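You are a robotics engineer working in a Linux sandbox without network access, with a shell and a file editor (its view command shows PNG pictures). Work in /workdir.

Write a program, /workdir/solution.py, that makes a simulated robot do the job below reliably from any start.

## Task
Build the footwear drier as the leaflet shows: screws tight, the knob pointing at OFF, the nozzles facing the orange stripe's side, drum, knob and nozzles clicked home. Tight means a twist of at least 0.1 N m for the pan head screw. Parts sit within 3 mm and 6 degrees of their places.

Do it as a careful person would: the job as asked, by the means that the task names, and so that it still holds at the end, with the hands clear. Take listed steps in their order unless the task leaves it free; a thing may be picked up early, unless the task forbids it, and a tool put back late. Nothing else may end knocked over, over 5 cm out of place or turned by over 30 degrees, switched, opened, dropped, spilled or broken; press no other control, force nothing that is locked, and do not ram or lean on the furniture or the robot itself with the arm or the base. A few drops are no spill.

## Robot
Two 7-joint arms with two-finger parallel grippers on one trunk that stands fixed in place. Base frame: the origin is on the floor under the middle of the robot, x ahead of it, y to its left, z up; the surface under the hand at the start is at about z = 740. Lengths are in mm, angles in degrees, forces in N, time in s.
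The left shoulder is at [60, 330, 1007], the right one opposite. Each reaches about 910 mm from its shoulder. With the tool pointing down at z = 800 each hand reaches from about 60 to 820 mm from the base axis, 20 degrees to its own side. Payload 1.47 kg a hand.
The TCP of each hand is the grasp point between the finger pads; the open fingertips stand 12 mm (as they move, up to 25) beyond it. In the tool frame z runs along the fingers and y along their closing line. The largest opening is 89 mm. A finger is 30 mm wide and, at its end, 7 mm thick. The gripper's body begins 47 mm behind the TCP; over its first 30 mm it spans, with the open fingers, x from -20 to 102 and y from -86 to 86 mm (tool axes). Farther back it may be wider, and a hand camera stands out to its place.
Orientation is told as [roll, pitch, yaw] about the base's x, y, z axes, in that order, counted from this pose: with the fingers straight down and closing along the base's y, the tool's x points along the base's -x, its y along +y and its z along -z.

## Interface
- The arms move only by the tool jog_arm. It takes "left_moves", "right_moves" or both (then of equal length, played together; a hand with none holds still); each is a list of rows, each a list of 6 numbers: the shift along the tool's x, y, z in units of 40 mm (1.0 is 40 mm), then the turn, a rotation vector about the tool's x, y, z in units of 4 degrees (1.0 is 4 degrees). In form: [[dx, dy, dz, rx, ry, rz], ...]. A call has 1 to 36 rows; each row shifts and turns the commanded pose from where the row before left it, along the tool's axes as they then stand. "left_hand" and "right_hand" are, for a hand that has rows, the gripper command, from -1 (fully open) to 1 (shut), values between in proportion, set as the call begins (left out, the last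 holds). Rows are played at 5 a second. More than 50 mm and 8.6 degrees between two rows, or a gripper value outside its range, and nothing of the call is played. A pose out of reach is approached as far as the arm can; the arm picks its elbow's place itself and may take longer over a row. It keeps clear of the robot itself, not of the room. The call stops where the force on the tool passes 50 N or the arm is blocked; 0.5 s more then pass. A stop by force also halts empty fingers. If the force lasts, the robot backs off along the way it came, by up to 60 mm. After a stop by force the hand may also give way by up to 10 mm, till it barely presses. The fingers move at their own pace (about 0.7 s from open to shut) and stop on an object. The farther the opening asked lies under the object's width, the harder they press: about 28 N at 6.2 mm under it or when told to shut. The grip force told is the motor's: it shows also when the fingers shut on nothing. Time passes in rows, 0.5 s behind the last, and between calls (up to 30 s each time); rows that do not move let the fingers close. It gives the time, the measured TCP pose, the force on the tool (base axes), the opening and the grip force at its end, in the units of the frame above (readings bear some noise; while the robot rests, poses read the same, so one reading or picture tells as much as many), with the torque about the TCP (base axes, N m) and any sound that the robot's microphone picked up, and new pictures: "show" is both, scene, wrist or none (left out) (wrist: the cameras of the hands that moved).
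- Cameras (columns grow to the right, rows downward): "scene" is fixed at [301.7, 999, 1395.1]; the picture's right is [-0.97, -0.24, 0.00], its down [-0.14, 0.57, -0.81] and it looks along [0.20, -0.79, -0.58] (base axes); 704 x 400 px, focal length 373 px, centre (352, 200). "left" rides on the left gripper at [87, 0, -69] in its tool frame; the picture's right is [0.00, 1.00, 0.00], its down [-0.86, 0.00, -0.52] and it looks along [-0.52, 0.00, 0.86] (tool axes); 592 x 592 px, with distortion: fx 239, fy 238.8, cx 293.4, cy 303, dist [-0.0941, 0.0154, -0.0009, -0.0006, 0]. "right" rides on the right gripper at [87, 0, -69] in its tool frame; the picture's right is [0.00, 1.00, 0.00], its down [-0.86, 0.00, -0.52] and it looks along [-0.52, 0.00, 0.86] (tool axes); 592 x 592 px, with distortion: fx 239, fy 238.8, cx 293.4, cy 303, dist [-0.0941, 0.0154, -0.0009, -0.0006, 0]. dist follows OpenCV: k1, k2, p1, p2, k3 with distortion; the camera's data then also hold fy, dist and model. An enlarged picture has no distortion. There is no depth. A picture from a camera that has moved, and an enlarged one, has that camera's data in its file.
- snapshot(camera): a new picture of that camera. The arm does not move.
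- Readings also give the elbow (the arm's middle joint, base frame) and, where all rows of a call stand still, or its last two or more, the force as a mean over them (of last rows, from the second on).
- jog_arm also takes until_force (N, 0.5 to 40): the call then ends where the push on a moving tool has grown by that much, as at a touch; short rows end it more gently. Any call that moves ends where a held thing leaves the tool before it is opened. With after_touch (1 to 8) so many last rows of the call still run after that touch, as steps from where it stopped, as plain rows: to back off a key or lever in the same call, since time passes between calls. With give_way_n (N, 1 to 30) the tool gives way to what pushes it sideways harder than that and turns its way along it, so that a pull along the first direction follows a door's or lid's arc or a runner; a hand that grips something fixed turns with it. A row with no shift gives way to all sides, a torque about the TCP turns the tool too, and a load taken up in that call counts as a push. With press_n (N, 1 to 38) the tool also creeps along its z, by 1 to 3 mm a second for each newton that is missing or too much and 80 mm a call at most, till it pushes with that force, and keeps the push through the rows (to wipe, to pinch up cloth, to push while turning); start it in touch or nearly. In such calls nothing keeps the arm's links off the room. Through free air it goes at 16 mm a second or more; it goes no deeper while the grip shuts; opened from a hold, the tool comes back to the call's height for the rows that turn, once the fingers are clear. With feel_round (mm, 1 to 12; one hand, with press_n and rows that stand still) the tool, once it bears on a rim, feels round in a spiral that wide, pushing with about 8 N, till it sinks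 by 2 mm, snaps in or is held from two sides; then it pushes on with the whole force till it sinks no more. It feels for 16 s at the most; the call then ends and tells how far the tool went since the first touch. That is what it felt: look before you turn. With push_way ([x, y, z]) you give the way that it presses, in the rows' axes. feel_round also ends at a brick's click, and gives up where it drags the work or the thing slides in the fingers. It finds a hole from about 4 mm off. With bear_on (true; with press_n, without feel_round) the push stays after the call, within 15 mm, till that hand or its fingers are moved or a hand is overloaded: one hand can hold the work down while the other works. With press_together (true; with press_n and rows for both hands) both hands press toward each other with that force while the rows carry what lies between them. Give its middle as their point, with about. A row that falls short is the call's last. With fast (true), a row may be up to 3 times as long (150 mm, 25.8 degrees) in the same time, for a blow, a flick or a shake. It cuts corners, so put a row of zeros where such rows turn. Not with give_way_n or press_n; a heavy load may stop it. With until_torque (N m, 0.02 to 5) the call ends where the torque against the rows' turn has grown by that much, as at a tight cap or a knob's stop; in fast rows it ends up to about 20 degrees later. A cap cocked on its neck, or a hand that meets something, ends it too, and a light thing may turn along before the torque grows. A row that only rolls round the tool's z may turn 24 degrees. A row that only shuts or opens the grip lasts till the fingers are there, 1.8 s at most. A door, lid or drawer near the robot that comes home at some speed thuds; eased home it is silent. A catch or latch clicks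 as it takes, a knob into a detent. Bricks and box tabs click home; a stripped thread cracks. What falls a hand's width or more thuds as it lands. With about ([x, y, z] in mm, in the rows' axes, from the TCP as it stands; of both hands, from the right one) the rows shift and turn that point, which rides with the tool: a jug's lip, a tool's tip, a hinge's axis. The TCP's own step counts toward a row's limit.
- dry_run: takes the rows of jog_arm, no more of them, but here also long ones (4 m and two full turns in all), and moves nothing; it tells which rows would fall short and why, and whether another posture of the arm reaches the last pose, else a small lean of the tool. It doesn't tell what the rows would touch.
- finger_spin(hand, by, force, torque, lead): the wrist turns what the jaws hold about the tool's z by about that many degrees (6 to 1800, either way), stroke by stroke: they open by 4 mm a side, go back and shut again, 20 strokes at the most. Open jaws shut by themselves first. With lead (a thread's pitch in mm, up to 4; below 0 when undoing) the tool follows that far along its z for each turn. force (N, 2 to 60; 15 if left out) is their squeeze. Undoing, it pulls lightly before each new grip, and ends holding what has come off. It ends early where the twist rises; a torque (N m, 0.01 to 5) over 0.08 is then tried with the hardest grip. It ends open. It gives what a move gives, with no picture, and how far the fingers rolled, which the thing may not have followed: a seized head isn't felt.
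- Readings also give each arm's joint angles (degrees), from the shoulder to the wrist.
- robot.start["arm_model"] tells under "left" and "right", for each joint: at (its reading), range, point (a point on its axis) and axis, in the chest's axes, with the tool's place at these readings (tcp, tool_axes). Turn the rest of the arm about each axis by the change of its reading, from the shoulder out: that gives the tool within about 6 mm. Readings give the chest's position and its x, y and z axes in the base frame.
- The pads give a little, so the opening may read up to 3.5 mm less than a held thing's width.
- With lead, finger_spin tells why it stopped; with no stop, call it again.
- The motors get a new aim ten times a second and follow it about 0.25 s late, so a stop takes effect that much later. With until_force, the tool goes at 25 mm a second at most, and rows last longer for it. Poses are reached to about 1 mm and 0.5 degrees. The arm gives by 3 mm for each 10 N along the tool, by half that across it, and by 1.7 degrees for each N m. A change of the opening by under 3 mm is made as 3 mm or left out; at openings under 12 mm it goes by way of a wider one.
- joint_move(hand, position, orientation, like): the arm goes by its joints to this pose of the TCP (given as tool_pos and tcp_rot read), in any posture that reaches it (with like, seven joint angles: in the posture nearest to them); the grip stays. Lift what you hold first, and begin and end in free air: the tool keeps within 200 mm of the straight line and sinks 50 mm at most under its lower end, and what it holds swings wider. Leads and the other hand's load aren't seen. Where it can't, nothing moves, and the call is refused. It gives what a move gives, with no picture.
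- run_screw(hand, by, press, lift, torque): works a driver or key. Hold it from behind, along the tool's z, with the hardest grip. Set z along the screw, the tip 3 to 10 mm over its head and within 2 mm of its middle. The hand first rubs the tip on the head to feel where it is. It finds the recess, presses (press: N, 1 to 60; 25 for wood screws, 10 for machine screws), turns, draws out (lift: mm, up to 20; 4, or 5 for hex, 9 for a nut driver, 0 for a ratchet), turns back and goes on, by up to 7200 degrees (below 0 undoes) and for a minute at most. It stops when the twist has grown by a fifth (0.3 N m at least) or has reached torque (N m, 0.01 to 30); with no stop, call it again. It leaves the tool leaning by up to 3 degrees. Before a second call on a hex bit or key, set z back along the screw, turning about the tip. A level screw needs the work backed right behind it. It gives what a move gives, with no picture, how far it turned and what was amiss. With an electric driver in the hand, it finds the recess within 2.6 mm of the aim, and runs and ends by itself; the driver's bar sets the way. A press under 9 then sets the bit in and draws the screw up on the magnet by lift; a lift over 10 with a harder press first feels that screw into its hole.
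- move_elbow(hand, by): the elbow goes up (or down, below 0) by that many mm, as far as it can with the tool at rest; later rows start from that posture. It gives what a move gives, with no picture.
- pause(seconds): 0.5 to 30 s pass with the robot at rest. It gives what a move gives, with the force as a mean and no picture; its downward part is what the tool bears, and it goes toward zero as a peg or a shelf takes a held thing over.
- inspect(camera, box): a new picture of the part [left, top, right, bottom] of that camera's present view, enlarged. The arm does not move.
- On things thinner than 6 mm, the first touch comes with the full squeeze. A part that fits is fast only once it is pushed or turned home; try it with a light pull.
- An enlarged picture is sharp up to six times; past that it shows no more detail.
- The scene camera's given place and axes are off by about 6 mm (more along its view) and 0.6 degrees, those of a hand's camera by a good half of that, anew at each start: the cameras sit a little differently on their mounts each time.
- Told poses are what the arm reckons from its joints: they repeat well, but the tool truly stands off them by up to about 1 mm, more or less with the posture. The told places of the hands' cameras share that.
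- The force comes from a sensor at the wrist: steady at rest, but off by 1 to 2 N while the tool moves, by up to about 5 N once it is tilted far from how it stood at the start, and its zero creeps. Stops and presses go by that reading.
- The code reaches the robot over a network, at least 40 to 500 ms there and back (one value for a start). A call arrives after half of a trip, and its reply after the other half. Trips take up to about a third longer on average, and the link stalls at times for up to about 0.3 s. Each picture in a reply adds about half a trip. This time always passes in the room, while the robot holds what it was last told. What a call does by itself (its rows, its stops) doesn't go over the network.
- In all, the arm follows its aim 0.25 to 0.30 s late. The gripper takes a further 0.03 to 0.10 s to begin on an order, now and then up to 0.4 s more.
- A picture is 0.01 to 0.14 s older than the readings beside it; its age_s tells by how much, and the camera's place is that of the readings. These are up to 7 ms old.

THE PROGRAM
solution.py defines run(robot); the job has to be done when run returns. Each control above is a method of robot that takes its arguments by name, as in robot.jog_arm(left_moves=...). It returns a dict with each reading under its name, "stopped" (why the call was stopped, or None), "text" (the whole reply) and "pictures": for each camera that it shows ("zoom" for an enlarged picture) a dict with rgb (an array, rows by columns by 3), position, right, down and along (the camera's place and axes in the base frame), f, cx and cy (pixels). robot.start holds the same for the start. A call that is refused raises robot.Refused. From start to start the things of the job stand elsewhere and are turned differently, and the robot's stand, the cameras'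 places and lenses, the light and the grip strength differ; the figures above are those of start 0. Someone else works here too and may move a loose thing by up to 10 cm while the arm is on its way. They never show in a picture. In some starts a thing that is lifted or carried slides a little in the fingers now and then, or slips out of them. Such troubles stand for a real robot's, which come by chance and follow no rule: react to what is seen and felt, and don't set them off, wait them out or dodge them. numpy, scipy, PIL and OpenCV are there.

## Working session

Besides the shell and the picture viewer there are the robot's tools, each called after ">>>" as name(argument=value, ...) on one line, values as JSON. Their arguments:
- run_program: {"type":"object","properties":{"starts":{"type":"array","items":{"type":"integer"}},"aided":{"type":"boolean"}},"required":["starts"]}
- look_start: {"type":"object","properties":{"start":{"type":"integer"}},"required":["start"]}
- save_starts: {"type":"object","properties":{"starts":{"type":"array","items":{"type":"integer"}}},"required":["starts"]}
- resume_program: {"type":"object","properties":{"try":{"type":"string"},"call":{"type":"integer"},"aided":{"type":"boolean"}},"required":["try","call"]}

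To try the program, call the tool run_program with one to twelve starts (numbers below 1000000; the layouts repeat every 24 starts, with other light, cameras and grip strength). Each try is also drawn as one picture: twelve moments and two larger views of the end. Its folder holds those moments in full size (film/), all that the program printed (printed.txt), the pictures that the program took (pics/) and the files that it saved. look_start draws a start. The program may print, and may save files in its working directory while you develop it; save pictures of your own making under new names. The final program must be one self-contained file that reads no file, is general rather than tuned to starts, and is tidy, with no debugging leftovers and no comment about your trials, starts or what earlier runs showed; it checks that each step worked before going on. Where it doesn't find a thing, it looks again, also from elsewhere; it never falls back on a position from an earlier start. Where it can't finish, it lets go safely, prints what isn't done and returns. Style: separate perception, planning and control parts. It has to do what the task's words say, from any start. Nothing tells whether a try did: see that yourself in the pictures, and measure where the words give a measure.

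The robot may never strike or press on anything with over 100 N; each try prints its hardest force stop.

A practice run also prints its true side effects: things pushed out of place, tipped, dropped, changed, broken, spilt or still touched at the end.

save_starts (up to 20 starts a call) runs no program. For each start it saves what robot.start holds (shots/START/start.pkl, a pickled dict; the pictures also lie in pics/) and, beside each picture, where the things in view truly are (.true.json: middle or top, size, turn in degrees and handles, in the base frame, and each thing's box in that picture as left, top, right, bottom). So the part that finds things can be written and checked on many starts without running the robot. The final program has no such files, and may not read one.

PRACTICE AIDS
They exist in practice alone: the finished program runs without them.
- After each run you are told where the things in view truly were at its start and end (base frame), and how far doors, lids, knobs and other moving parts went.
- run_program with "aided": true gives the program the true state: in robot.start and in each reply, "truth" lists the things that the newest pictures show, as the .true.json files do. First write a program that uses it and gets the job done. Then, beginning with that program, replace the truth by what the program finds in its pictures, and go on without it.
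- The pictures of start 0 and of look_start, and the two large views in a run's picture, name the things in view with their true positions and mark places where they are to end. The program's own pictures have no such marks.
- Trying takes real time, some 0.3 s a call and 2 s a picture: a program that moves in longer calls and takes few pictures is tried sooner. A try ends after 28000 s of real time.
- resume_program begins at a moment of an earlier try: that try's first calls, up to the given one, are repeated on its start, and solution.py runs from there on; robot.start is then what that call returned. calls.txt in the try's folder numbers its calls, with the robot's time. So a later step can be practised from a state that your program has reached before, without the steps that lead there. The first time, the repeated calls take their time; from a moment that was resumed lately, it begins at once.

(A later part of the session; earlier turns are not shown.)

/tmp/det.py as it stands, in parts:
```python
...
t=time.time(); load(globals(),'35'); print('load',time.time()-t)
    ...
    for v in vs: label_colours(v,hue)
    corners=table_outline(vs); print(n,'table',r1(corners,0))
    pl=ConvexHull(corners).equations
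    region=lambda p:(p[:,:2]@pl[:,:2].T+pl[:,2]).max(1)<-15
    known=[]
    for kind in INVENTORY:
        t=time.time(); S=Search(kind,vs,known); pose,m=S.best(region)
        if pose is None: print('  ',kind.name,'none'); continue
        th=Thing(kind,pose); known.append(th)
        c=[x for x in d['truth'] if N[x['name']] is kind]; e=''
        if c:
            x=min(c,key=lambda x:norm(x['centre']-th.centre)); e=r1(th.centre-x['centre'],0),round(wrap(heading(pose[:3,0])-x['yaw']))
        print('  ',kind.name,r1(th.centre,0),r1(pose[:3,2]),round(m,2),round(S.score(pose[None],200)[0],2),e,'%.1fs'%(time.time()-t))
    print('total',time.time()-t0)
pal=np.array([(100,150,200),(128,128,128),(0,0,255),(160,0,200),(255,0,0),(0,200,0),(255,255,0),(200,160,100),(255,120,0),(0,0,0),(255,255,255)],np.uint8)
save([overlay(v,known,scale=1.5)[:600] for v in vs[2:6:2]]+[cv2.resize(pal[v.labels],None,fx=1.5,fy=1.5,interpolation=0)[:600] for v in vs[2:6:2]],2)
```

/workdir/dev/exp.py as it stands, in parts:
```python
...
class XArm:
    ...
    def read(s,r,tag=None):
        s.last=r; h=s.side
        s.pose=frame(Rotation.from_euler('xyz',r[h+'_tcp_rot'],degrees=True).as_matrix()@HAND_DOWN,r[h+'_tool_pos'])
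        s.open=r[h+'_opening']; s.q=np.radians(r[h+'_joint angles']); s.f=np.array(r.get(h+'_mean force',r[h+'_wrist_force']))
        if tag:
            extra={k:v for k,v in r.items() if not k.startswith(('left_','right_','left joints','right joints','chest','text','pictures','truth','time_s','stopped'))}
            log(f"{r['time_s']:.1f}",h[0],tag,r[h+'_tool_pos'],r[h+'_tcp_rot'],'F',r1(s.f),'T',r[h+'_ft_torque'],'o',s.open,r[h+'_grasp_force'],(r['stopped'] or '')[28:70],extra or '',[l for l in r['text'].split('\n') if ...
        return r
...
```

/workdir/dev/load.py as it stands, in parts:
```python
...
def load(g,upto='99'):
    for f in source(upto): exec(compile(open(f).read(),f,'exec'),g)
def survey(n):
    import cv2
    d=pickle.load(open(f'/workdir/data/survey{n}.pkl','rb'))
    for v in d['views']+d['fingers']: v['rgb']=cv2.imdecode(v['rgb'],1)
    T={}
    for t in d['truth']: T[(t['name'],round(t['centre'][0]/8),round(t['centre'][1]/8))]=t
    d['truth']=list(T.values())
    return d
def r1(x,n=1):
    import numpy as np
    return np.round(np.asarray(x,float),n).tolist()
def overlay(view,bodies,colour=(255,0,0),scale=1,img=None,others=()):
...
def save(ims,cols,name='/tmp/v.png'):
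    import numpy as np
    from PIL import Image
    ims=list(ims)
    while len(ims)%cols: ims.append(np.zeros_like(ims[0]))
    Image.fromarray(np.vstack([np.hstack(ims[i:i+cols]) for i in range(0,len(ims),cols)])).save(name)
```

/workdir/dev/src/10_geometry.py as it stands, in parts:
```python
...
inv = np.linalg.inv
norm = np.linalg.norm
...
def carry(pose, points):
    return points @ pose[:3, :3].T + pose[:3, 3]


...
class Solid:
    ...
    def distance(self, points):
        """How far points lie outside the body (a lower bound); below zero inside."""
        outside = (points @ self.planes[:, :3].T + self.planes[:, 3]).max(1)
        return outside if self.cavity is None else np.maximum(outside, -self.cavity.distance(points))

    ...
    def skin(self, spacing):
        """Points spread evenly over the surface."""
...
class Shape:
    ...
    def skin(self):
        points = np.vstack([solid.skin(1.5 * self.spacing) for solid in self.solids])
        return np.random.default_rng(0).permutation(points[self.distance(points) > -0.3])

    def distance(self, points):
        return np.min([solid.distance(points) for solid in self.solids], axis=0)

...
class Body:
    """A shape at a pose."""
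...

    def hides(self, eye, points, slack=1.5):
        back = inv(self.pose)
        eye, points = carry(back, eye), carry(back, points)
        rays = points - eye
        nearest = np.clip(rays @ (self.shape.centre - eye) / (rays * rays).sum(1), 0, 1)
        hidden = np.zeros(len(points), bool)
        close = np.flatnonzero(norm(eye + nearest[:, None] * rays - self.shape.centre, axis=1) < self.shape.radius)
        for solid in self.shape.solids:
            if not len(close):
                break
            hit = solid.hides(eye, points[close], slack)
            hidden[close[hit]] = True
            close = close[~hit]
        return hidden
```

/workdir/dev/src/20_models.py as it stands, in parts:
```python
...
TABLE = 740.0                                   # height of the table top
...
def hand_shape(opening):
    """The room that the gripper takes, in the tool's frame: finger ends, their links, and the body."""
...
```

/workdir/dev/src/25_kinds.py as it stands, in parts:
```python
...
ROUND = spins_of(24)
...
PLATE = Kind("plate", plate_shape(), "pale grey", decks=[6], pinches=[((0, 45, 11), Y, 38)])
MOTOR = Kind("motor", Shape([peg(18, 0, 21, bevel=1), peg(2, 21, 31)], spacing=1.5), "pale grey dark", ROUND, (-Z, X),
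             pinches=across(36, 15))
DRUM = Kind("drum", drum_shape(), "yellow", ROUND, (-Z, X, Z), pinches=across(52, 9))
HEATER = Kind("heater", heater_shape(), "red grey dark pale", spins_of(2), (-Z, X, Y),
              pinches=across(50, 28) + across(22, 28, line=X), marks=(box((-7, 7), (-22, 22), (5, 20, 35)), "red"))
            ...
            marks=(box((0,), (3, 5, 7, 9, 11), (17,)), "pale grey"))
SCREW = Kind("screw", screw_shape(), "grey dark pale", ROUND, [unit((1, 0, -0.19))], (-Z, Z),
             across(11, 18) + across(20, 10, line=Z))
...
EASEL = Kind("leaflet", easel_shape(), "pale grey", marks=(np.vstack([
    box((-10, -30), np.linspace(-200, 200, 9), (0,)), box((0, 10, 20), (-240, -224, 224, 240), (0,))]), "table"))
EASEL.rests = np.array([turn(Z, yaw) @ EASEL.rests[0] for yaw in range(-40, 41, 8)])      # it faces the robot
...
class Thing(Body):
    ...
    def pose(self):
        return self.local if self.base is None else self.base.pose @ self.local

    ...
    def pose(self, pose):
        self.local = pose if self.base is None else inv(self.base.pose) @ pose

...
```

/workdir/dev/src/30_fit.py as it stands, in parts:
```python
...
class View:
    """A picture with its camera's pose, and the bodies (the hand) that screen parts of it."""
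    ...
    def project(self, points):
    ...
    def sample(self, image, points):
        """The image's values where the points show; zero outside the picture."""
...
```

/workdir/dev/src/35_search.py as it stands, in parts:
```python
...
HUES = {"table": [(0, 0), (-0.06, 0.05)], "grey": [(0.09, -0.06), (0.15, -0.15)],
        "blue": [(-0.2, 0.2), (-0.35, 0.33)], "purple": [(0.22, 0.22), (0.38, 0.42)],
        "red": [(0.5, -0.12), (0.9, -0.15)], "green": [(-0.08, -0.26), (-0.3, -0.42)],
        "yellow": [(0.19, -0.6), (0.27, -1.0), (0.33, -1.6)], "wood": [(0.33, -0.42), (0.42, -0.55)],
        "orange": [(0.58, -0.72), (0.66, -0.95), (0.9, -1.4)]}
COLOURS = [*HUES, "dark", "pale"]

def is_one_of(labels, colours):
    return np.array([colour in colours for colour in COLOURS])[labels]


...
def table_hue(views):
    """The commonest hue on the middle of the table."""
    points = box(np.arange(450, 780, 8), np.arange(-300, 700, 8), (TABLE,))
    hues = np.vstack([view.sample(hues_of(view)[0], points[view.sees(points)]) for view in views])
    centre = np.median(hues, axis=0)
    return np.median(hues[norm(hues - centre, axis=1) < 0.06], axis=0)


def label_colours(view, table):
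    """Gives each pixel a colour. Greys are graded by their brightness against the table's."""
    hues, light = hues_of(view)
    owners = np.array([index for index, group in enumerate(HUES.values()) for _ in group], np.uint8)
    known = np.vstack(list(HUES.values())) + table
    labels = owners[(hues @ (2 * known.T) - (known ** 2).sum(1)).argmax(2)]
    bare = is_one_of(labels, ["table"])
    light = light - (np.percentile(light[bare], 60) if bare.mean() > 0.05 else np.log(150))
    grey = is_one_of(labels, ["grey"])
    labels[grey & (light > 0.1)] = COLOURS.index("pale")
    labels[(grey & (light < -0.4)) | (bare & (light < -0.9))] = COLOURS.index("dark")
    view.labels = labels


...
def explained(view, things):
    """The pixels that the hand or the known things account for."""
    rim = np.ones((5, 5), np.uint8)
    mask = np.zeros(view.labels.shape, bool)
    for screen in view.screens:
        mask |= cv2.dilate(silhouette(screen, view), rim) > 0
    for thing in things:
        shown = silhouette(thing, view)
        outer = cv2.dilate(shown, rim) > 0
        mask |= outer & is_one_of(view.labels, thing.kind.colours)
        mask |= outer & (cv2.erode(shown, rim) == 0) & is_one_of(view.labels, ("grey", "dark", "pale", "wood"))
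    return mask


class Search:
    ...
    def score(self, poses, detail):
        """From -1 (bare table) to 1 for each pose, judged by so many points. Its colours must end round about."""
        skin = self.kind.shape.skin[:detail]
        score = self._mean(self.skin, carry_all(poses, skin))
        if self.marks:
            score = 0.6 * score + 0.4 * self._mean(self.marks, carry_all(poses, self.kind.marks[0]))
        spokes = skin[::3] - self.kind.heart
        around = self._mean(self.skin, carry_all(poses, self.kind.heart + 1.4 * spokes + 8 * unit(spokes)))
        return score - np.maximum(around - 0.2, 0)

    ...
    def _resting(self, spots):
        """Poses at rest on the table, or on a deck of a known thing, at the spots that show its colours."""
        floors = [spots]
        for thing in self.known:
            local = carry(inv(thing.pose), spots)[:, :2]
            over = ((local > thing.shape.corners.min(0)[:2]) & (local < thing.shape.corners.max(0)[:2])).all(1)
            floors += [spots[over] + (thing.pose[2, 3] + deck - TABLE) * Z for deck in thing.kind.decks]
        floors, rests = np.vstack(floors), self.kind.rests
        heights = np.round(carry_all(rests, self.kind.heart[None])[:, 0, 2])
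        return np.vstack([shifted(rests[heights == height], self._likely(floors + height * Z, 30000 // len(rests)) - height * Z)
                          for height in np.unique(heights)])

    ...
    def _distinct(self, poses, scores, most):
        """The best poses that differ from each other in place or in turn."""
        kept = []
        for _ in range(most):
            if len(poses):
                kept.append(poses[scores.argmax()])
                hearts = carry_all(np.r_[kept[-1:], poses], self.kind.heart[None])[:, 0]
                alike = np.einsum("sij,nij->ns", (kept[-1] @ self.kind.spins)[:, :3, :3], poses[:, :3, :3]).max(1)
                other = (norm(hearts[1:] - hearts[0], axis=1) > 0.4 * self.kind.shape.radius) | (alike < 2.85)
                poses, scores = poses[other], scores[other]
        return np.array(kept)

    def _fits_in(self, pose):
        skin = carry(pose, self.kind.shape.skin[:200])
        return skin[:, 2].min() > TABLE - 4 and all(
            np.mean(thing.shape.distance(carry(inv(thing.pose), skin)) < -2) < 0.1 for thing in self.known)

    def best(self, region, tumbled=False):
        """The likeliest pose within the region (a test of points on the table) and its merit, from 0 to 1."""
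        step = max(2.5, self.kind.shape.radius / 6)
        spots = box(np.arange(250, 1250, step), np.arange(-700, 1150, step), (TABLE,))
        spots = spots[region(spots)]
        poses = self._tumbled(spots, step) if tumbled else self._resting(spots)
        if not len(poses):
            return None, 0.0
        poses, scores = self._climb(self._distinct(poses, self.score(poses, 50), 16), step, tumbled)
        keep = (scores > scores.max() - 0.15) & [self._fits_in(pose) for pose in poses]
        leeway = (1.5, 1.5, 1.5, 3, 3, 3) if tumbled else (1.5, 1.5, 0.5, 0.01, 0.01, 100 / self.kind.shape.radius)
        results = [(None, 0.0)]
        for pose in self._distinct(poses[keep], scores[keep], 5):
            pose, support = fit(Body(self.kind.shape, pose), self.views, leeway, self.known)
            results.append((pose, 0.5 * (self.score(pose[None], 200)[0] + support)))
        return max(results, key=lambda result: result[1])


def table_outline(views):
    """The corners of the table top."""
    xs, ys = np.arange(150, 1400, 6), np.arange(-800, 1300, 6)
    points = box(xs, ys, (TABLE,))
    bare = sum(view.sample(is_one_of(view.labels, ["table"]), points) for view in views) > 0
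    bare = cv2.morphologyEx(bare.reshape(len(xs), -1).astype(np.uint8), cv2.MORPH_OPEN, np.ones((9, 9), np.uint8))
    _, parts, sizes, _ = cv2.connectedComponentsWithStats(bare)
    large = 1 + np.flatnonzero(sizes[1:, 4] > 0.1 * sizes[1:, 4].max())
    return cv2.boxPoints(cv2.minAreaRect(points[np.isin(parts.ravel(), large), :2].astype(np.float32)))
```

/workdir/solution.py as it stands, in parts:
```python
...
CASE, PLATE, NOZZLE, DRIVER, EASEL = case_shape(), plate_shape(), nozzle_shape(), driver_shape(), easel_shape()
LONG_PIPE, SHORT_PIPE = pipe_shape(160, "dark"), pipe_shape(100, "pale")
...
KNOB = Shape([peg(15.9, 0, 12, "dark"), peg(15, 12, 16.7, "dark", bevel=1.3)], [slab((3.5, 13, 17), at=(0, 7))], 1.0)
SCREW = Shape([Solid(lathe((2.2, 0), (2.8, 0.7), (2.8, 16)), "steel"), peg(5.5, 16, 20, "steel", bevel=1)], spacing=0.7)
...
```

```bash
cd /workdir && python3 - <<'E'
s=open('/workdir/dev/src/35_search.py').read()
s=s.replace('''        leeway = (1.5, 1.5, 1.5, 3, 3, 3) if tumbled else (1.5, 1.5, 0.5, 0.01, 0.01, 100 / self.kind.shape.radius)
''','''        slip = max(1.5, step / 4)
        spin = np.degrees(slip / self.kind.shape.radius)
        leeway = (slip, slip, slip, spin, spin, spin) if tumbled else (slip, slip, 0.5, 0.01, 0.01, spin)
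''')
s=s.replace('0.5 * (self.score(pose[None], 200)[0] + support)','0.35 * self.score(pose[None], 200)[0] + 0.65 * support')
s=s.replace('COLOURS = [*HUES, "dark", "pale"]','COLOURS = [*HUES, "dark", "pale", "shade"]')
s=s.replace('''    labels[(grey & (light < -0.4))''','''    labels[bare & (light < -0.35)] = COLOURS.index("shade")
    labels[(grey & (light < -0.4))''')
s=s.replace('''("grey", "dark", "pale", "wood"))''','''("grey", "dark", "pale", "wood"))
        mask |= (cv2.dilate(shown, rim, iterations=4) > 0) & is_one_of(view.labels, ["shade"])''')
s=s.replace('''view.sample(is_one_of(view.labels, ["table"]), points)''','''view.sample(is_one_of(view.labels, ["table", "shade"]), points)''')
open('/workdir/dev/src/35_search.py','w').write(s)
s=open('/workdir/dev/src/25_kinds.py').read()
s=s.replace('"pale grey dark", ROUND','"pale grey dark shade", ROUND').replace('"red grey dark pale"','"red grey dark pale shade"').replace('"grey dark pale", ROUND','"grey dark pale shade", ROUND').replace('''(0,))]), "table"))''','''(0,))]), "table shade"))''')
open('/workdir/dev/src/25_kinds.py','w').write(s)
s=open('/tmp/det.py').read()
s=s.replace("(255,255,255)]","(255,255,255),(50,75,100)]").replace("pose,m=S.best(region)","pose,m=S.best(region)\n        if m<.65 and kind.pinches:\n            p2,m2=S.best(region,True)\n            if m2>m+.08: print('     tumbled',round(m,2)); pose,m=p2,m2")
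s=s.replace("save([overlay(v,known,scale=1.5)[:600] for v in vs[2:6:2]]+[cv2.resize(pal[v.labels],None,fx=1.5,fy=1.5,interpolation=0)[:600] for v in vs[2:6:2]],2)","save([overlay(v,known,scale=1.2)[:480] for v in vs[2:6]],2)")
open('/tmp/det.py','w').write(s)
E
python3 /tmp/det.py 1
```

```text
load 3.6159472465515137
1 table [[360.0, 880.0], [360.0, -476.0], [1074.0, -476.0], [1074.0, 880.0]]
   leaflet [923.0, 131.0, 877.0] [0.0, -0.0, 1.0] 0.48 0.47  0.5s
   case [683.0, 215.0, 769.0] [-0.0, -0.0, 1.0] 0.77 0.88 ([0.0, 0.0, -0.0], 0) 1.4s
   plate [718.0, 460.0, 755.0] [0.0, 0.0, 1.0] 0.82 0.84 ([-0.0, 1.0, 0.0], 0) 1.1s
   rack [706.0, -91.0, 756.0] [0.0, -0.0, 1.0] 0.65 0.65  0.4s
   jig [472.0, 592.0, 783.0] [-0.0, -0.0, 1.0] 0.78 0.74  0.8s
   screwdriver [492.0, 630.0, 855.0] [-0.0, -0.0, 1.0] 0.73 0.63  0.3s
   long pipe [705.0, -123.0, 820.0] [-0.0, -0.0, 1.0] 0.72 0.73 ([-1.0, -0.0, -10.0], 84) 0.6s
   long pipe [706.0, -187.0, 820.0] [-0.0, -0.0, 1.0] 0.62 0.57 ([-0.0, -0.0, -10.0], 115) 1.0s
   short pipe [785.0, -41.0, 791.0] [-0.0, -0.0, 1.0] 0.88 0.85 ([0.0, 1.0, 1.0], -145) 1.1s
   short pipe [839.0, 377.0, 754.0] [-0.1, 1.0, 0.0] 0.65 0.87 ([131.0, 306.0, -29.0], -92) 1.9s
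   nozzle [607.0, -85.0, 764.0] [-0.0, 0.0, 1.0] 0.85 0.86  1.9s
   nozzle [597.0, 44.0, 756.0] [-0.5, -0.9, -0.0] 0.82 0.85  2.0s
   nozzle [644.0, -273.0, 755.0] [1.0, 0.2, -0.0] 0.79 0.82  2.3s
   nozzle [436.0, -146.0, 756.0] [-0.7, 0.7, -0.0] 0.79 0.75  2.1s
   heater [479.0, 149.0, 760.0] [-0.0, 0.0, 1.0] 0.82 0.83 ([0.0, 1.0, 0.0], 0) 2.3s
   heater [550.0, -220.0, 760.0] [0.0, 0.0, 1.0] 0.8 0.75 ([-1.0, 1.0, -0.0], -1) 2.2s
   filter [494.0, 51.0, 761.0] [-0.0, -0.0, 1.0] 0.8 0.79 ([-0.0, 1.0, 1.0], 0) 2.7s
   timer [508.0, -40.0, 772.0] [-0.0, 0.0, 1.0] 0.81 0.76 ([-0.0, 1.0, 1.0], 90) 1.0s
   drum [481.0, 226.0, 749.0] [-0.0, -0.0, 1.0] 0.86 0.81 ([-1.0, 1.0, 1.0], -40) 1.3s
   pod [434.0, 403.0, 751.0] [0.0, -0.0, -1.0] 0.75 0.69 ([-1.0, 1.0, -1.0], -8) 1.6s
   motor [402.0, 160.0, 756.0] [0.0, 0.0, 1.0] 0.79 0.82 ([0.0, 1.0, 1.0], -117) 3.1s
   knob [521.0, 383.0, 749.0] [-0.0, 0.0, 1.0] 0.74 0.7 ([-1.0, 1.0, 1.0], 0) 3.6s
   screw [492.0, 553.0, 756.0] [-0.3, -0.9, 0.2] 0.73 0.71 ([0.0, 1.0, -0.0], -174) 3.3s
     tumbled 0.5
   screw [659.0, 525.0, 769.0] [-0.2, 1.0, 0.1] 0.61 0.82 ([167.0, -27.0, 13.0], -55) 18.0s
total 57.01028299331665
```

View /tmp/v.png

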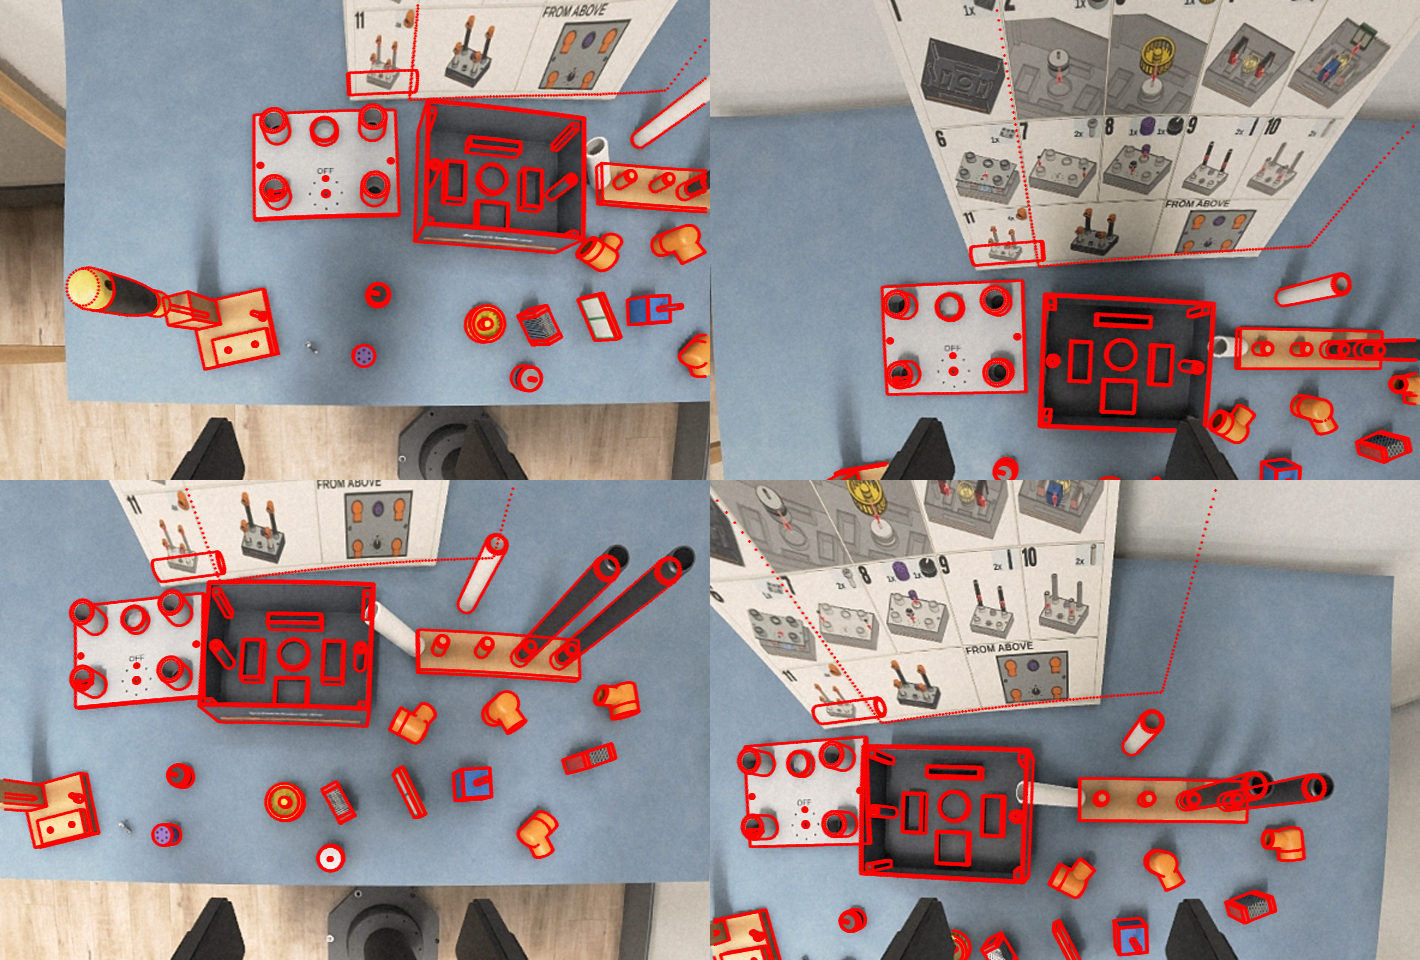

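```bash
cd /workdir && python3 - <<'E'
s=open('/workdir/dev/src/35_search.py').read()
s=s.replace('''        spokes = skin[::3] - self.kind.heart
''','''        if self.kind is EASEL:
            return score
        spokes = skin[::3] - self.kind.heart
''')
s=s.replace('''    grey = is_one_of(labels, ["grey"])
''','''    level = np.clip(100 * light + 170, 0, 255).astype(np.uint8)
    speck = bare & (cv2.absdiff(level, cv2.medianBlur(level, 2 * int(view.focal[0] / 32) + 1)) > 11)
    labels[speck] = COLOURS.index("grey")
    grey, bare = is_one_of(labels, ["grey"]), bare & ~speck
''')
a=s.index('        floors = [spots]'); b=s.index('        heights = np.round')
s=s[:a]+'''        floors = [spots]
        for thing in self.known:
            for deck in thing.kind.decks:
                raised = spots + (thing.pose[2, 3] + deck - TABLE) * Z
                floors.append(raised[thing.depth_of(raised - 3 * Z) > -3])
                floors[0] = floors[0][thing.depth_of(floors[0] + 3 * Z) < 2.5]
        floors, rests = np.vstack(floors), self.kind.rests
'''+s[b:]
s=s.replace('''np.mean(thing.shape.distance(carry(inv(thing.pose), skin)) < -2) < 0.1''','''np.mean(thing.depth_of(skin) > 2) < 0.1''')
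s=s.replace('''                other = (norm(hearts[1:] - hearts[0], axis=1) > 0.4 * self.kind.shape.radius) | (alike < 2.85)
''','''                apart = norm((hearts[1:] - hearts[0]) / (0.4 * self.kind.shape.radius, 0.4 * self.kind.shape.radius, 6), axis=1)
                other = (apart > 1) | (alike < 2.85)
''')
s=s.replace('''            results.append((pose, 0.35 * self.score(pose[None], 200)[0] + 0.65 * support))''','''            upturned = 0.04 * (pose[2, 2] < -0.9)
            results.append((pose, 0.35 * self.score(pose[None], 200)[0] + 0.65 * support - upturned))''')
open('/workdir/dev/src/35_search.py','w').write(s)
s=open('/workdir/dev/src/10_geometry.py').read()
s=s.replace('''    def hides(self, eye, points, slack=1.5):''','''    def depth_of(self, points):
        """How deep the points lie in the body; below zero outside."""
        local = carry(inv(self.pose), points)
        depth = self.shape.radius - norm(local - self.shape.centre, axis=1)
        near = depth > -20
        depth[near] = -self.shape.distance(local[near])
        return depth

    def hides(self, eye, points, slack=1.5):''')
open('/workdir/dev/src/10_geometry.py','w').write(s)
s=open('/tmp/det.py').read()
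s=s.replace("        print('  ',kind.name,r1(th.centre,0)","        ms.append(m)\n        if m<.6 or (e and (norm(e[0])>4 or (kind in (CASE,PLATE,KNOB) and abs(e[1])>15))) and (kind is not NOZZLE) or (kind not in (NOZZLE,SCREW) and pose[2,2]<.99 and abs(pose[2,2])<.99+(kind not in(LONG_PIPE,SHORT_PIPE))): print('  ',kind.name,r1(th.centre,0)")
s=s.replace("known=[]","known=[]; ms=[]").replace("print('total',time.time()-t0)","print('  merits',' '.join('%d'%(100*m) for m in ms),'%.0fs'%(time.time()-t0)); pickle.dump(dict(table=corners,things=[(t.kind.name,t.pose) for t in known]),open(f'/workdir/data/world{n}.pkl','wb'))").replace("print(n,'table',r1(corners,0))","print(n,'table',r1(corners.min(0),0),r1(corners.max(0),0))")
open('/tmp/det.py','w').write(s)
E
(python3 /tmp/det.py 0 1 2 3 4 5 > /tmp/o1 &  python3 /tmp/det.py 6 7 8 9 10 11 > /tmp/o2; wait); cat /tmp/o1 /tmp/o2
```

```text
load 3.6899659633636475
0 table [360.0, -524.0] [1074.0, 832.0]
   rack [717.0, -97.0, 755.0] [0.0, -0.0, 1.0] 0.56 0.7  0.7s
     tumbled 0.63
   screw [939.0, 395.0, 745.0] [-1.0, -0.1, 0.2] 0.53 0.54 ([427.0, -251.0, 1.0], 82) 16.9s
   screw [848.0, 207.0, 750.0] [-0.0, 0.0, 1.0] 0.61 0.63 ([384.0, -382.0, 6.0], 104) 19.5s
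  merits 82 73 79 56 76 65 78 75 87 81 84 81 81 80 77 74 80 70 83 72 77 76 52 61 73s
1 table [360.0, -476.0] [1074.0, 880.0]
   short pipe [373.0, -489.0, 790.0] [-0.0, 0.0, 1.0] 0.43 0.73 ([-412.0, -447.0, 0.0], -153) 1.6s
  merits 79 77 81 64 77 73 81 75 88 42 84 82 78 78 81 79 80 81 85 72 81 76 73 71 51s
2 table [360.0, -374.0] [1074.0, 976.0]
   screw [506.0, -68.0, 744.0] [-0.1, -1.0, 0.2] 0.49 0.66 ([1.0, -589.0, 0.0], -9) 17.0s
  merits 82 70 78 64 72 65 77 68 83 79 81 78 76 73 77 76 78 72 83 65 74 73 65 48 51s
3 table [360.0, -530.0] [1080.0, 826.0]
   rack [717.0, -119.0, 757.0] [0.0, 0.0, 1.0] 0.59 0.71  0.5s
     tumbled 0.33
   short pipe [497.0, 807.0, 879.0] [-1.0, 0.2, -0.2] 0.48 0.67 ([-209.0, 531.0, 89.0], -134) 1.3s
     tumbled 0.47
   screw [649.0, 495.0, 769.0] [-0.2, 0.9, 0.3] 0.6 0.87 ([136.0, 14.0, 13.0], 106) 15.2s
     tumbled 0.47
   screw [749.0, 355.0, 775.0] [-0.8, 0.0, -0.6] 0.61 0.85 ([236.0, -126.0, 19.0], 147) 14.7s
  merits 84 75 80 59 74 66 80 76 77 48 81 81 81 79 83 77 76 75 85 71 80 74 59 60 58s
4 table [360.0, -422.0] [1074.0, 928.0]
   rack [743.0, -36.0, 756.0] [0.0, 0.0, 1.0] 0.52 0.62  0.5s
   pod [510.0, 333.0, 754.0] [-0.9, -0.4, 0.0] 0.62 0.75 ([-1.0, -1.0, 2.0], -65) 7.7s
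   screw [640.0, 601.0, 750.0] [-0.2, -1.0, 0.2] 0.58 0.54 ([127.0, -88.0, 6.0], 10) 14.5s
  merits 79 69 78 51 70 61 74 72 82 72 80 77 77 76 77 70 83 76 78 61 72 74 65 58 54s
5 table [408.0, -422.0] [1122.0, 928.0]
   screw [781.0, 606.0, 748.0] [0.0, -1.0, 0.2] 0.56 0.54 ([278.0, -78.0, 4.0], -108) 15.0s
   screw [870.0, 314.0, 750.0] [-0.0, -0.0, 1.0] 0.6 0.57 ([442.0, -159.0, 6.0], -163) 13.0s
  merits 84 68 76 64 73 66 74 70 86 83 81 79 78 77 80 77 82 75 83 72 79 75 55 59 55s
load 3.8092401027679443
6 table [414.0, -476.0] [1122.0, 880.0]
   leaflet [946.0, 257.0, 876.0] [0.0, -0.0, 1.0] 0.52 0.7  0.4s
   short pipe [425.0, -489.0, 790.0] [-0.0, 0.0, 1.0] 0.42 0.75 ([-37.0, -379.0, 0.0], -129) 1.1s
   screw [818.0, 114.0, 743.0] [0.3, -0.9, 0.2] 0.6 0.88 ([233.0, -224.0, -1.0], 168) 15.6s
   screw [836.0, 120.0, 745.0] [-1.0, 0.2, 0.2] 0.56 0.89 ([251.0, -218.0, 1.0], 51) 15.2s
  merits 52 75 80 66 74 70 78 76 80 41 83 79 80 79 79 78 77 72 86 73 79 75 60 55 59s
7 table [414.0, -428.0] [1128.0, 928.0]
   short pipe [626.0, -439.0, 790.0] [-0.0, 0.0, 1.0] 0.45 0.74 ([-216.0, -220.0, 0.0], -44) 1.1s
   screw [837.0, -215.0, 745.0] [0.4, 0.9, 0.2] 0.53 0.76 ([327.0, -718.0, 1.0], -84) 19.5s
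   screw [857.0, -224.0, 745.0] [0.3, 0.9, 0.2] 0.56 0.73 ([347.0, -727.0, 1.0], -77) 15.8s
  merits 81 75 82 68 73 71 80 75 86 44 83 82 82 80 75 74 81 78 88 72 80 75 53 55 67s
8 table [360.0, -524.0] [1074.0, 826.0]
     tumbled 0.45
   screw [611.0, 514.0, 768.0] [-0.3, 1.0, 0.1] 0.6 0.86 ([153.0, 75.0, 12.0], 17) 15.0s
  merits 84 72 80 65 78 66 80 72 83 82 80 79 78 78 76 75 82 68 79 73 78 71 60 66 53s
9 table [462.0, -470.0] [1176.0, 880.0]
   screw [941.0, 204.0, 750.0] [-0.0, -0.0, 1.0] 0.59 0.6 ([268.0, -250.0, 6.0], -99) 14.3s
   screw [846.0, 499.0, 755.0] [-0.0, -0.0, 1.0] 0.49 0.67 ([173.0, 45.0, 11.0], -92) 13.3s
  merits 84 72 81 67 73 71 82 79 85 82 82 80 80 78 79 73 83 77 84 72 77 74 59 49 54s
10 table [414.0, -524.0] [1128.0, 826.0]
   leaflet [947.0, 106.0, 876.0] [0.0, 0.0, 1.0] 0.58 0.78  0.3s
   short pipe [1134.0, 752.0, 790.0] [-0.0, 0.0, 1.0] 0.4 0.79 ([302.0, 789.0, -0.0], -81) 1.3s
   screw [830.0, -30.0, 745.0] [1.0, 0.2, 0.2] 0.59 0.93 ([377.0, -576.0, 1.0], 139) 16.0s
   screw [826.0, -42.0, 751.0] [0.0, 0.0, 1.0] 0.55 0.88 ([373.0, -588.0, 7.0], 138) 14.0s
  merits 58 75 81 67 77 68 81 76 88 39 83 80 79 79 79 77 78 79 88 74 79 76 58 55 58s
11 table [312.0, -476.0] [1026.0, 880.0]
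   rack [652.0, -39.0, 756.0] [0.0, -0.0, 1.0] 0.56 0.68  0.5s
   short pipe [365.0, -488.0, 790.0] [0.0, -0.0, 1.0] 0.49 0.79 ([-407.0, -407.0, 0.0], -13) 1.3s
   screw [415.0, 104.0, 746.0] [-0.2, 1.0, 0.2] 0.66 0.86 ([50.0, -353.0, 2.0], 172) 3.0s
   screw [430.0, 96.0, 744.0] [0.3, 0.9, 0.2] 0.56 0.74 ([65.0, -361.0, -0.0], 147) 15.3s
  merits 80 77 81 55 68 64 83 72 87 48 84 83 79 79 81 80 78 81 87 70 78 74 65 56 48s
```

```bash
cd /workdir && cat > /tmp/scr.py <<'E'
import sys; sys.path.insert(0,'/workdir/dev')
from load import *
load(globals(),'35')
M=pickle.load(open('/workdir/data/mounts.pkl','rb'))
pal=np.array([(100,150,200),(128,128,128),(0,0,255),(160,0,200),(255,0,0),(0,200,0),(255,255,0),(200,160,100),(255,120,0),(0,0,0),(255,255,255),(50,75,100)],np.uint8)
ims=[]
for n in (0,3,5,9):
    d=survey(n)
    vs=[View(p,p['tool']@M[n],[Body(hand_shape(89),p['tool'])]) for p in d['views'][:6]]
    hue=table_hue(vs)
    for v in vs: label_colours(v,hue)
    for t in d['truth']:
        if 'screw' in t['name']:
            for src in (0,1):
              for v in vs[:5]:
                c=v.project(np.array(t['centre'])); im=pal[v.labels] if src else v.rgb
                ims.append(cv2.resize(cv2.getRectSubPix(im,(31,31),tuple(np.rint(c))),(124,124),interpolation=0))
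save(ims,10)
E
python3 /tmp/scr.py
```

```text
(no output)
```

View /tmp/v.png

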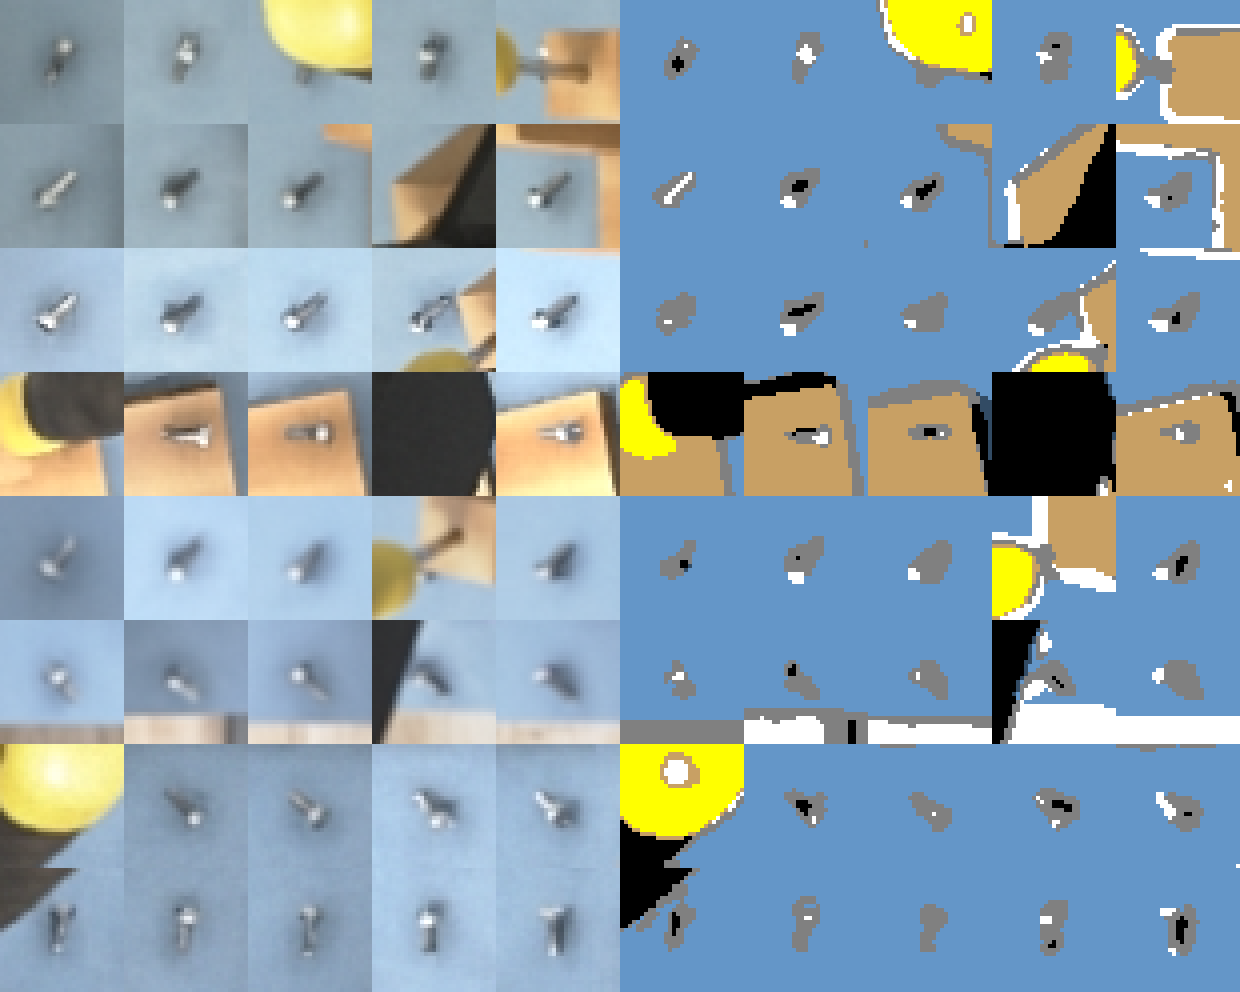

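```bash
cd /workdir && cat dev/src/35_search.py | sed -n 1,200p
```

```text
# Each colour's hues, as the logarithms of red to green and of blue to green, counted from the table's own.
HUES = {"table": [(0, 0), (-0.06, 0.05)], "grey": [(0.09, -0.06), (0.15, -0.15)],
        "blue": [(-0.2, 0.2), (-0.35, 0.33)], "purple": [(0.22, 0.22), (0.38, 0.42)],
        "red": [(0.5, -0.12), (0.9, -0.15)], "green": [(-0.08, -0.26), (-0.3, -0.42)],
        "yellow": [(0.19, -0.6), (0.27, -1.0), (0.33, -1.6)], "wood": [(0.33, -0.42), (0.42, -0.55)],
        "orange": [(0.58, -0.72), (0.66, -0.95), (0.9, -1.4)]}
COLOURS = [*HUES, "dark", "pale", "shade"]


def is_one_of(labels, colours):
    return np.array([colour in colours for colour in COLOURS])[labels]


def hues_of(view):
    """For each pixel its hue and the logarithm of its brightness."""
    logs = np.log(cv2.GaussianBlur(view.rgb.astype(np.float32), (0, 0), 0.7) + 8)
    return logs[..., ::2] - logs[..., 1:2], logs.mean(2)


def table_hue(views):
    """The commonest hue on the middle of the table."""
    points = box(np.arange(450, 780, 8), np.arange(-300, 700, 8), (TABLE,))
    hues = np.vstack([view.sample(hues_of(view)[0], points[view.sees(points)]) for view in views])
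    centre = np.median(hues, axis=0)
    return np.median(hues[norm(hues - centre, axis=1) < 0.06], axis=0)


def label_colours(view, table):
    """Gives each pixel a colour. Greys are graded by their brightness against the table's."""
    hues, light = hues_of(view)
    owners = np.array([index for index, group in enumerate(HUES.values()) for _ in group], np.uint8)
    known = np.vstack(list(HUES.values())) + table
    labels = owners[(hues @ (2 * known.T) - (known ** 2).sum(1)).argmax(2)]
    bare = is_one_of(labels, ["table"])
    light = light - (np.percentile(light[bare], 60) if bare.mean() > 0.05 else np.log(150))
    level = np.clip(100 * light + 170, 0, 255).astype(np.uint8)
    speck = bare & (cv2.absdiff(level, cv2.medianBlur(level, 2 * int(view.focal[0] / 32) + 1)) > 11)
    labels[speck] = COLOURS.index("grey")
    grey, bare = is_one_of(labels, ["grey"]), bare & ~speck
    labels[grey & (light > 0.1)] = COLOURS.index("pale")
    labels[bare & (light < -0.35)] = COLOURS.index("shade")
    labels[(grey & (light < -0.4)) | (bare & (light < -0.9))] = COLOURS.index("dark")
    view.labels = labels


def silhouette(body, view):
    mask = np.zeros(view.labels.shape, np.uint8)
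    for solid in body.shape.solids:
        points = carry(body.pose, solid.frame_points)
        points = points[view.depth(points) > 0.3 * norm(points - view.eye, axis=1)]
        if len(points) > 2:
            cv2.fillConvexPoly(mask, cv2.convexHull(np.rint(view.project(points)).astype(np.int32)), 1)
    return mask


def explained(view, things):
    """The pixels that the hand or the known things account for."""
    rim = np.ones((5, 5), np.uint8)
    mask = np.zeros(view.labels.shape, bool)
    for screen in view.screens:
        mask |= cv2.dilate(silhouette(screen, view), rim) > 0
    for thing in things:
        shown = silhouette(thing, view)
        outer = cv2.dilate(shown, rim) > 0
        mask |= outer & is_one_of(view.labels, thing.kind.colours)
        mask |= outer & (cv2.erode(shown, rim) == 0) & is_one_of(view.labels, ("grey", "dark", "pale", "wood"))
        mask |= (cv2.dilate(shown, rim, iterations=4) > 0) & is_one_of(view.labels, ["shade"])
    return mask


class Search:
    """Looks for one kind of thing among the known ones, by how well its skin falls on pixels of its colours."""

    def __init__(self, kind, views, known):
        self.kind, self.views, self.known = kind, views, known
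        free = [~explained(view, known) for view in views]
        self.skin = self._worth(kind.colours, free)
        self.marks = kind.marks and self._worth(kind.marks[1].split(), free)

    def _worth(self, colours, free):
        """For each view, what each pixel says for the thing (real part), and that it was seen (imaginary part)."""
        maps = [np.where(is_one_of(view.labels, colours), 1.0, np.where(is_one_of(view.labels, ["table"]), -1, -0.3))
                for view in self.views]
        return [cv2.GaussianBlur((worth * mask).astype(np.float32), (0, 0), 0.8) + 1j * (0.4 + 0.6 * mask.astype("f"))
                for worth, mask in zip(maps, free)]

    def _mean(self, maps, points):
        total = np.zeros(len(points), complex)
        for view, worth in zip(self.views, maps):
            near = np.flatnonzero(view.frames(points[:, :8].mean(1), -60))
            total[near] += view.sample(worth, points[near]).mean(1)
        return total.real / (total.imag + 0.2)

    def score(self, poses, detail):
        """From -1 (bare table) to 1 for each pose, judged by so many points. Its colours must end round about."""
        skin = self.kind.shape.skin[:detail]
        score = self._mean(self.skin, carry_all(poses, skin))
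        if self.marks:
            score = 0.6 * score + 0.4 * self._mean(self.marks, carry_all(poses, self.kind.marks[0]))
        if self.kind is EASEL:
            return score
        spokes = skin[::3] - self.kind.heart
        around = self._mean(self.skin, carry_all(poses, self.kind.heart + 1.4 * spokes + 8 * unit(spokes)))
        return score - np.maximum(around - 0.2, 0)

    def _likely(self, hearts, most):
        worth = self._mean(self.skin, hearts[:, None])
        best = np.argsort(-worth)[:most]
        return hearts[best[worth[best] > 0.15]]

    def _resting(self, spots):
        """Poses at rest on the table, or on a deck of a known thing, at the spots that show its colours."""
        floors = [spots]
        for thing in self.known:
            for deck in thing.kind.decks:
                raised = spots + (thing.pose[2, 3] + deck - TABLE) * Z
                floors.append(raised[thing.depth_of(raised - 3 * Z) > -3])
                floors[0] = floors[0][thing.depth_of(floors[0] + 3 * Z) < 2.5]
        floors, rests = np.vstack(floors), self.kind.rests
        heights = np.round(carry_all(rests, self.kind.heart[None])[:, 0, 2])
        return np.vstack([shifted(rests[heights == height], self._likely(floors + height * Z, 30000 // len(rests)) - height * Z)
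                          for height in np.unique(heights)])

    def _tumbled(self, spots, step):
        """Poses in any orientation, at the places in space that show its colours."""
        hearts = np.vstack([spots + height * Z for height in np.arange(step, 130, step)])
        turns = np.tile(np.eye(4), (2400 // max(len(self.kind.spins), 5), 1, 1))
        turns[:, :3, :3] = Rotation.random(len(turns), 0).as_matrix()
        return shifted(turns @ shift(*-self.kind.heart), self._likely(hearts, 60))

    def _climb(self, poses, step, tumbled):
        """Moves each pose uphill in ever smaller steps."""
        ways = np.eye(6) if tumbled else np.eye(6)[[0, 1, 5]]
        for size in (0.7, 0.7, 0.5, 0.5, 0.35, 0.35, 0.25, 0.15):
            twists = np.vstack([np.zeros(6), ways, -ways]) * size * (step, step, step, 10, 10, 10)
            hearts = carry_all(poses, self.kind.heart[None])[:, 0]
            trials = np.array([pose_of(twist) for twist in twists]) @ moved(poses, -hearts)[:, None]
            trials = moved(trials, hearts[:, None])
            scores = self.score(trials.reshape(-1, 4, 4), 200).reshape(len(poses), -1)
            poses = trials[np.arange(len(poses)), scores.argmax(1)]
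        return poses, scores.max(1)

    def _distinct(self, poses, scores, most):
        """The best poses that differ from each other in place or in turn."""
        kept = []
        for _ in range(most):
            if len(poses):
                kept.append(poses[scores.argmax()])
                hearts = carry_all(np.r_[kept[-1:], poses], self.kind.heart[None])[:, 0]
                alike = np.einsum("sij,nij->ns", (kept[-1] @ self.kind.spins)[:, :3, :3], poses[:, :3, :3]).max(1)
                apart = norm((hearts[1:] - hearts[0]) / (0.4 * self.kind.shape.radius, 0.4 * self.kind.shape.radius, 6), axis=1)
                other = (apart > 1) | (alike < 2.85)
                poses, scores = poses[other], scores[other]
        return np.array(kept)

    def _fits_in(self, pose):
        skin = carry(pose, self.kind.shape.skin[:200])
        return skin[:, 2].min() > TABLE - 4 and all(
            np.mean(thing.depth_of(skin) > 2) < 0.1 for thing in self.known)

    def best(self, region, tumbled=False):
        """The likeliest pose within the region (a test of points on the table) and its merit, from 0 to 1."""
        step = max(2.5, self.kind.shape.radius / 6)
        spots = box(np.arange(250, 1250, step), np.arange(-700, 1150, step), (TABLE,))
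        spots = spots[region(spots)]
        poses = self._tumbled(spots, step) if tumbled else self._resting(spots)
        if not len(poses):
            return None, 0.0
        poses, scores = self._climb(self._distinct(poses, self.score(poses, 50), 16), step, tumbled)
        keep = (scores > scores.max() - 0.15) & [self._fits_in(pose) for pose in poses]
        slip = max(1.5, step / 4)
        spin = np.degrees(slip / self.kind.shape.radius)
        leeway = (slip, slip, slip, spin, spin, spin) if tumbled else (slip, slip, 0.5, 0.01, 0.01, spin)
        results = [(None, 0.0)]
        for pose in self._distinct(poses[keep], scores[keep], 5):
            pose, support = fit(Body(self.kind.shape, pose), self.views, leeway, self.known)
            upturned = 0.04 * (pose[2, 2] < -0.9)
            results.append((pose, 0.35 * self.score(pose[None], 200)[0] + 0.65 * support - upturned))
        return max(results, key=lambda result: result[1])


def table_outline(views):
    """The corners of the table top."""
    xs, ys = np.arange(150, 1400, 6), np.arange(-800, 1300, 6)
    points = box(xs, ys, (TABLE,))
    bare = sum(view.sample(is_one_of(view.labels, ["table", "shade"]), points) for view in views) > 0
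    bare = cv2.morphologyEx(bare.reshape(len(xs), -1).astype(np.uint8), cv2.MORPH_OPEN, np.ones((9, 9), np.uint8))
    _, parts, sizes, _ = cv2.connectedComponentsWithStats(bare)
    large = 1 + np.flatnonzero(sizes[1:, 4] > 0.1 * sizes[1:, 4].max())
    return cv2.boxPoints(cv2.minAreaRect(points[np.isin(parts.ravel(), large), :2].astype(np.float32)))
```

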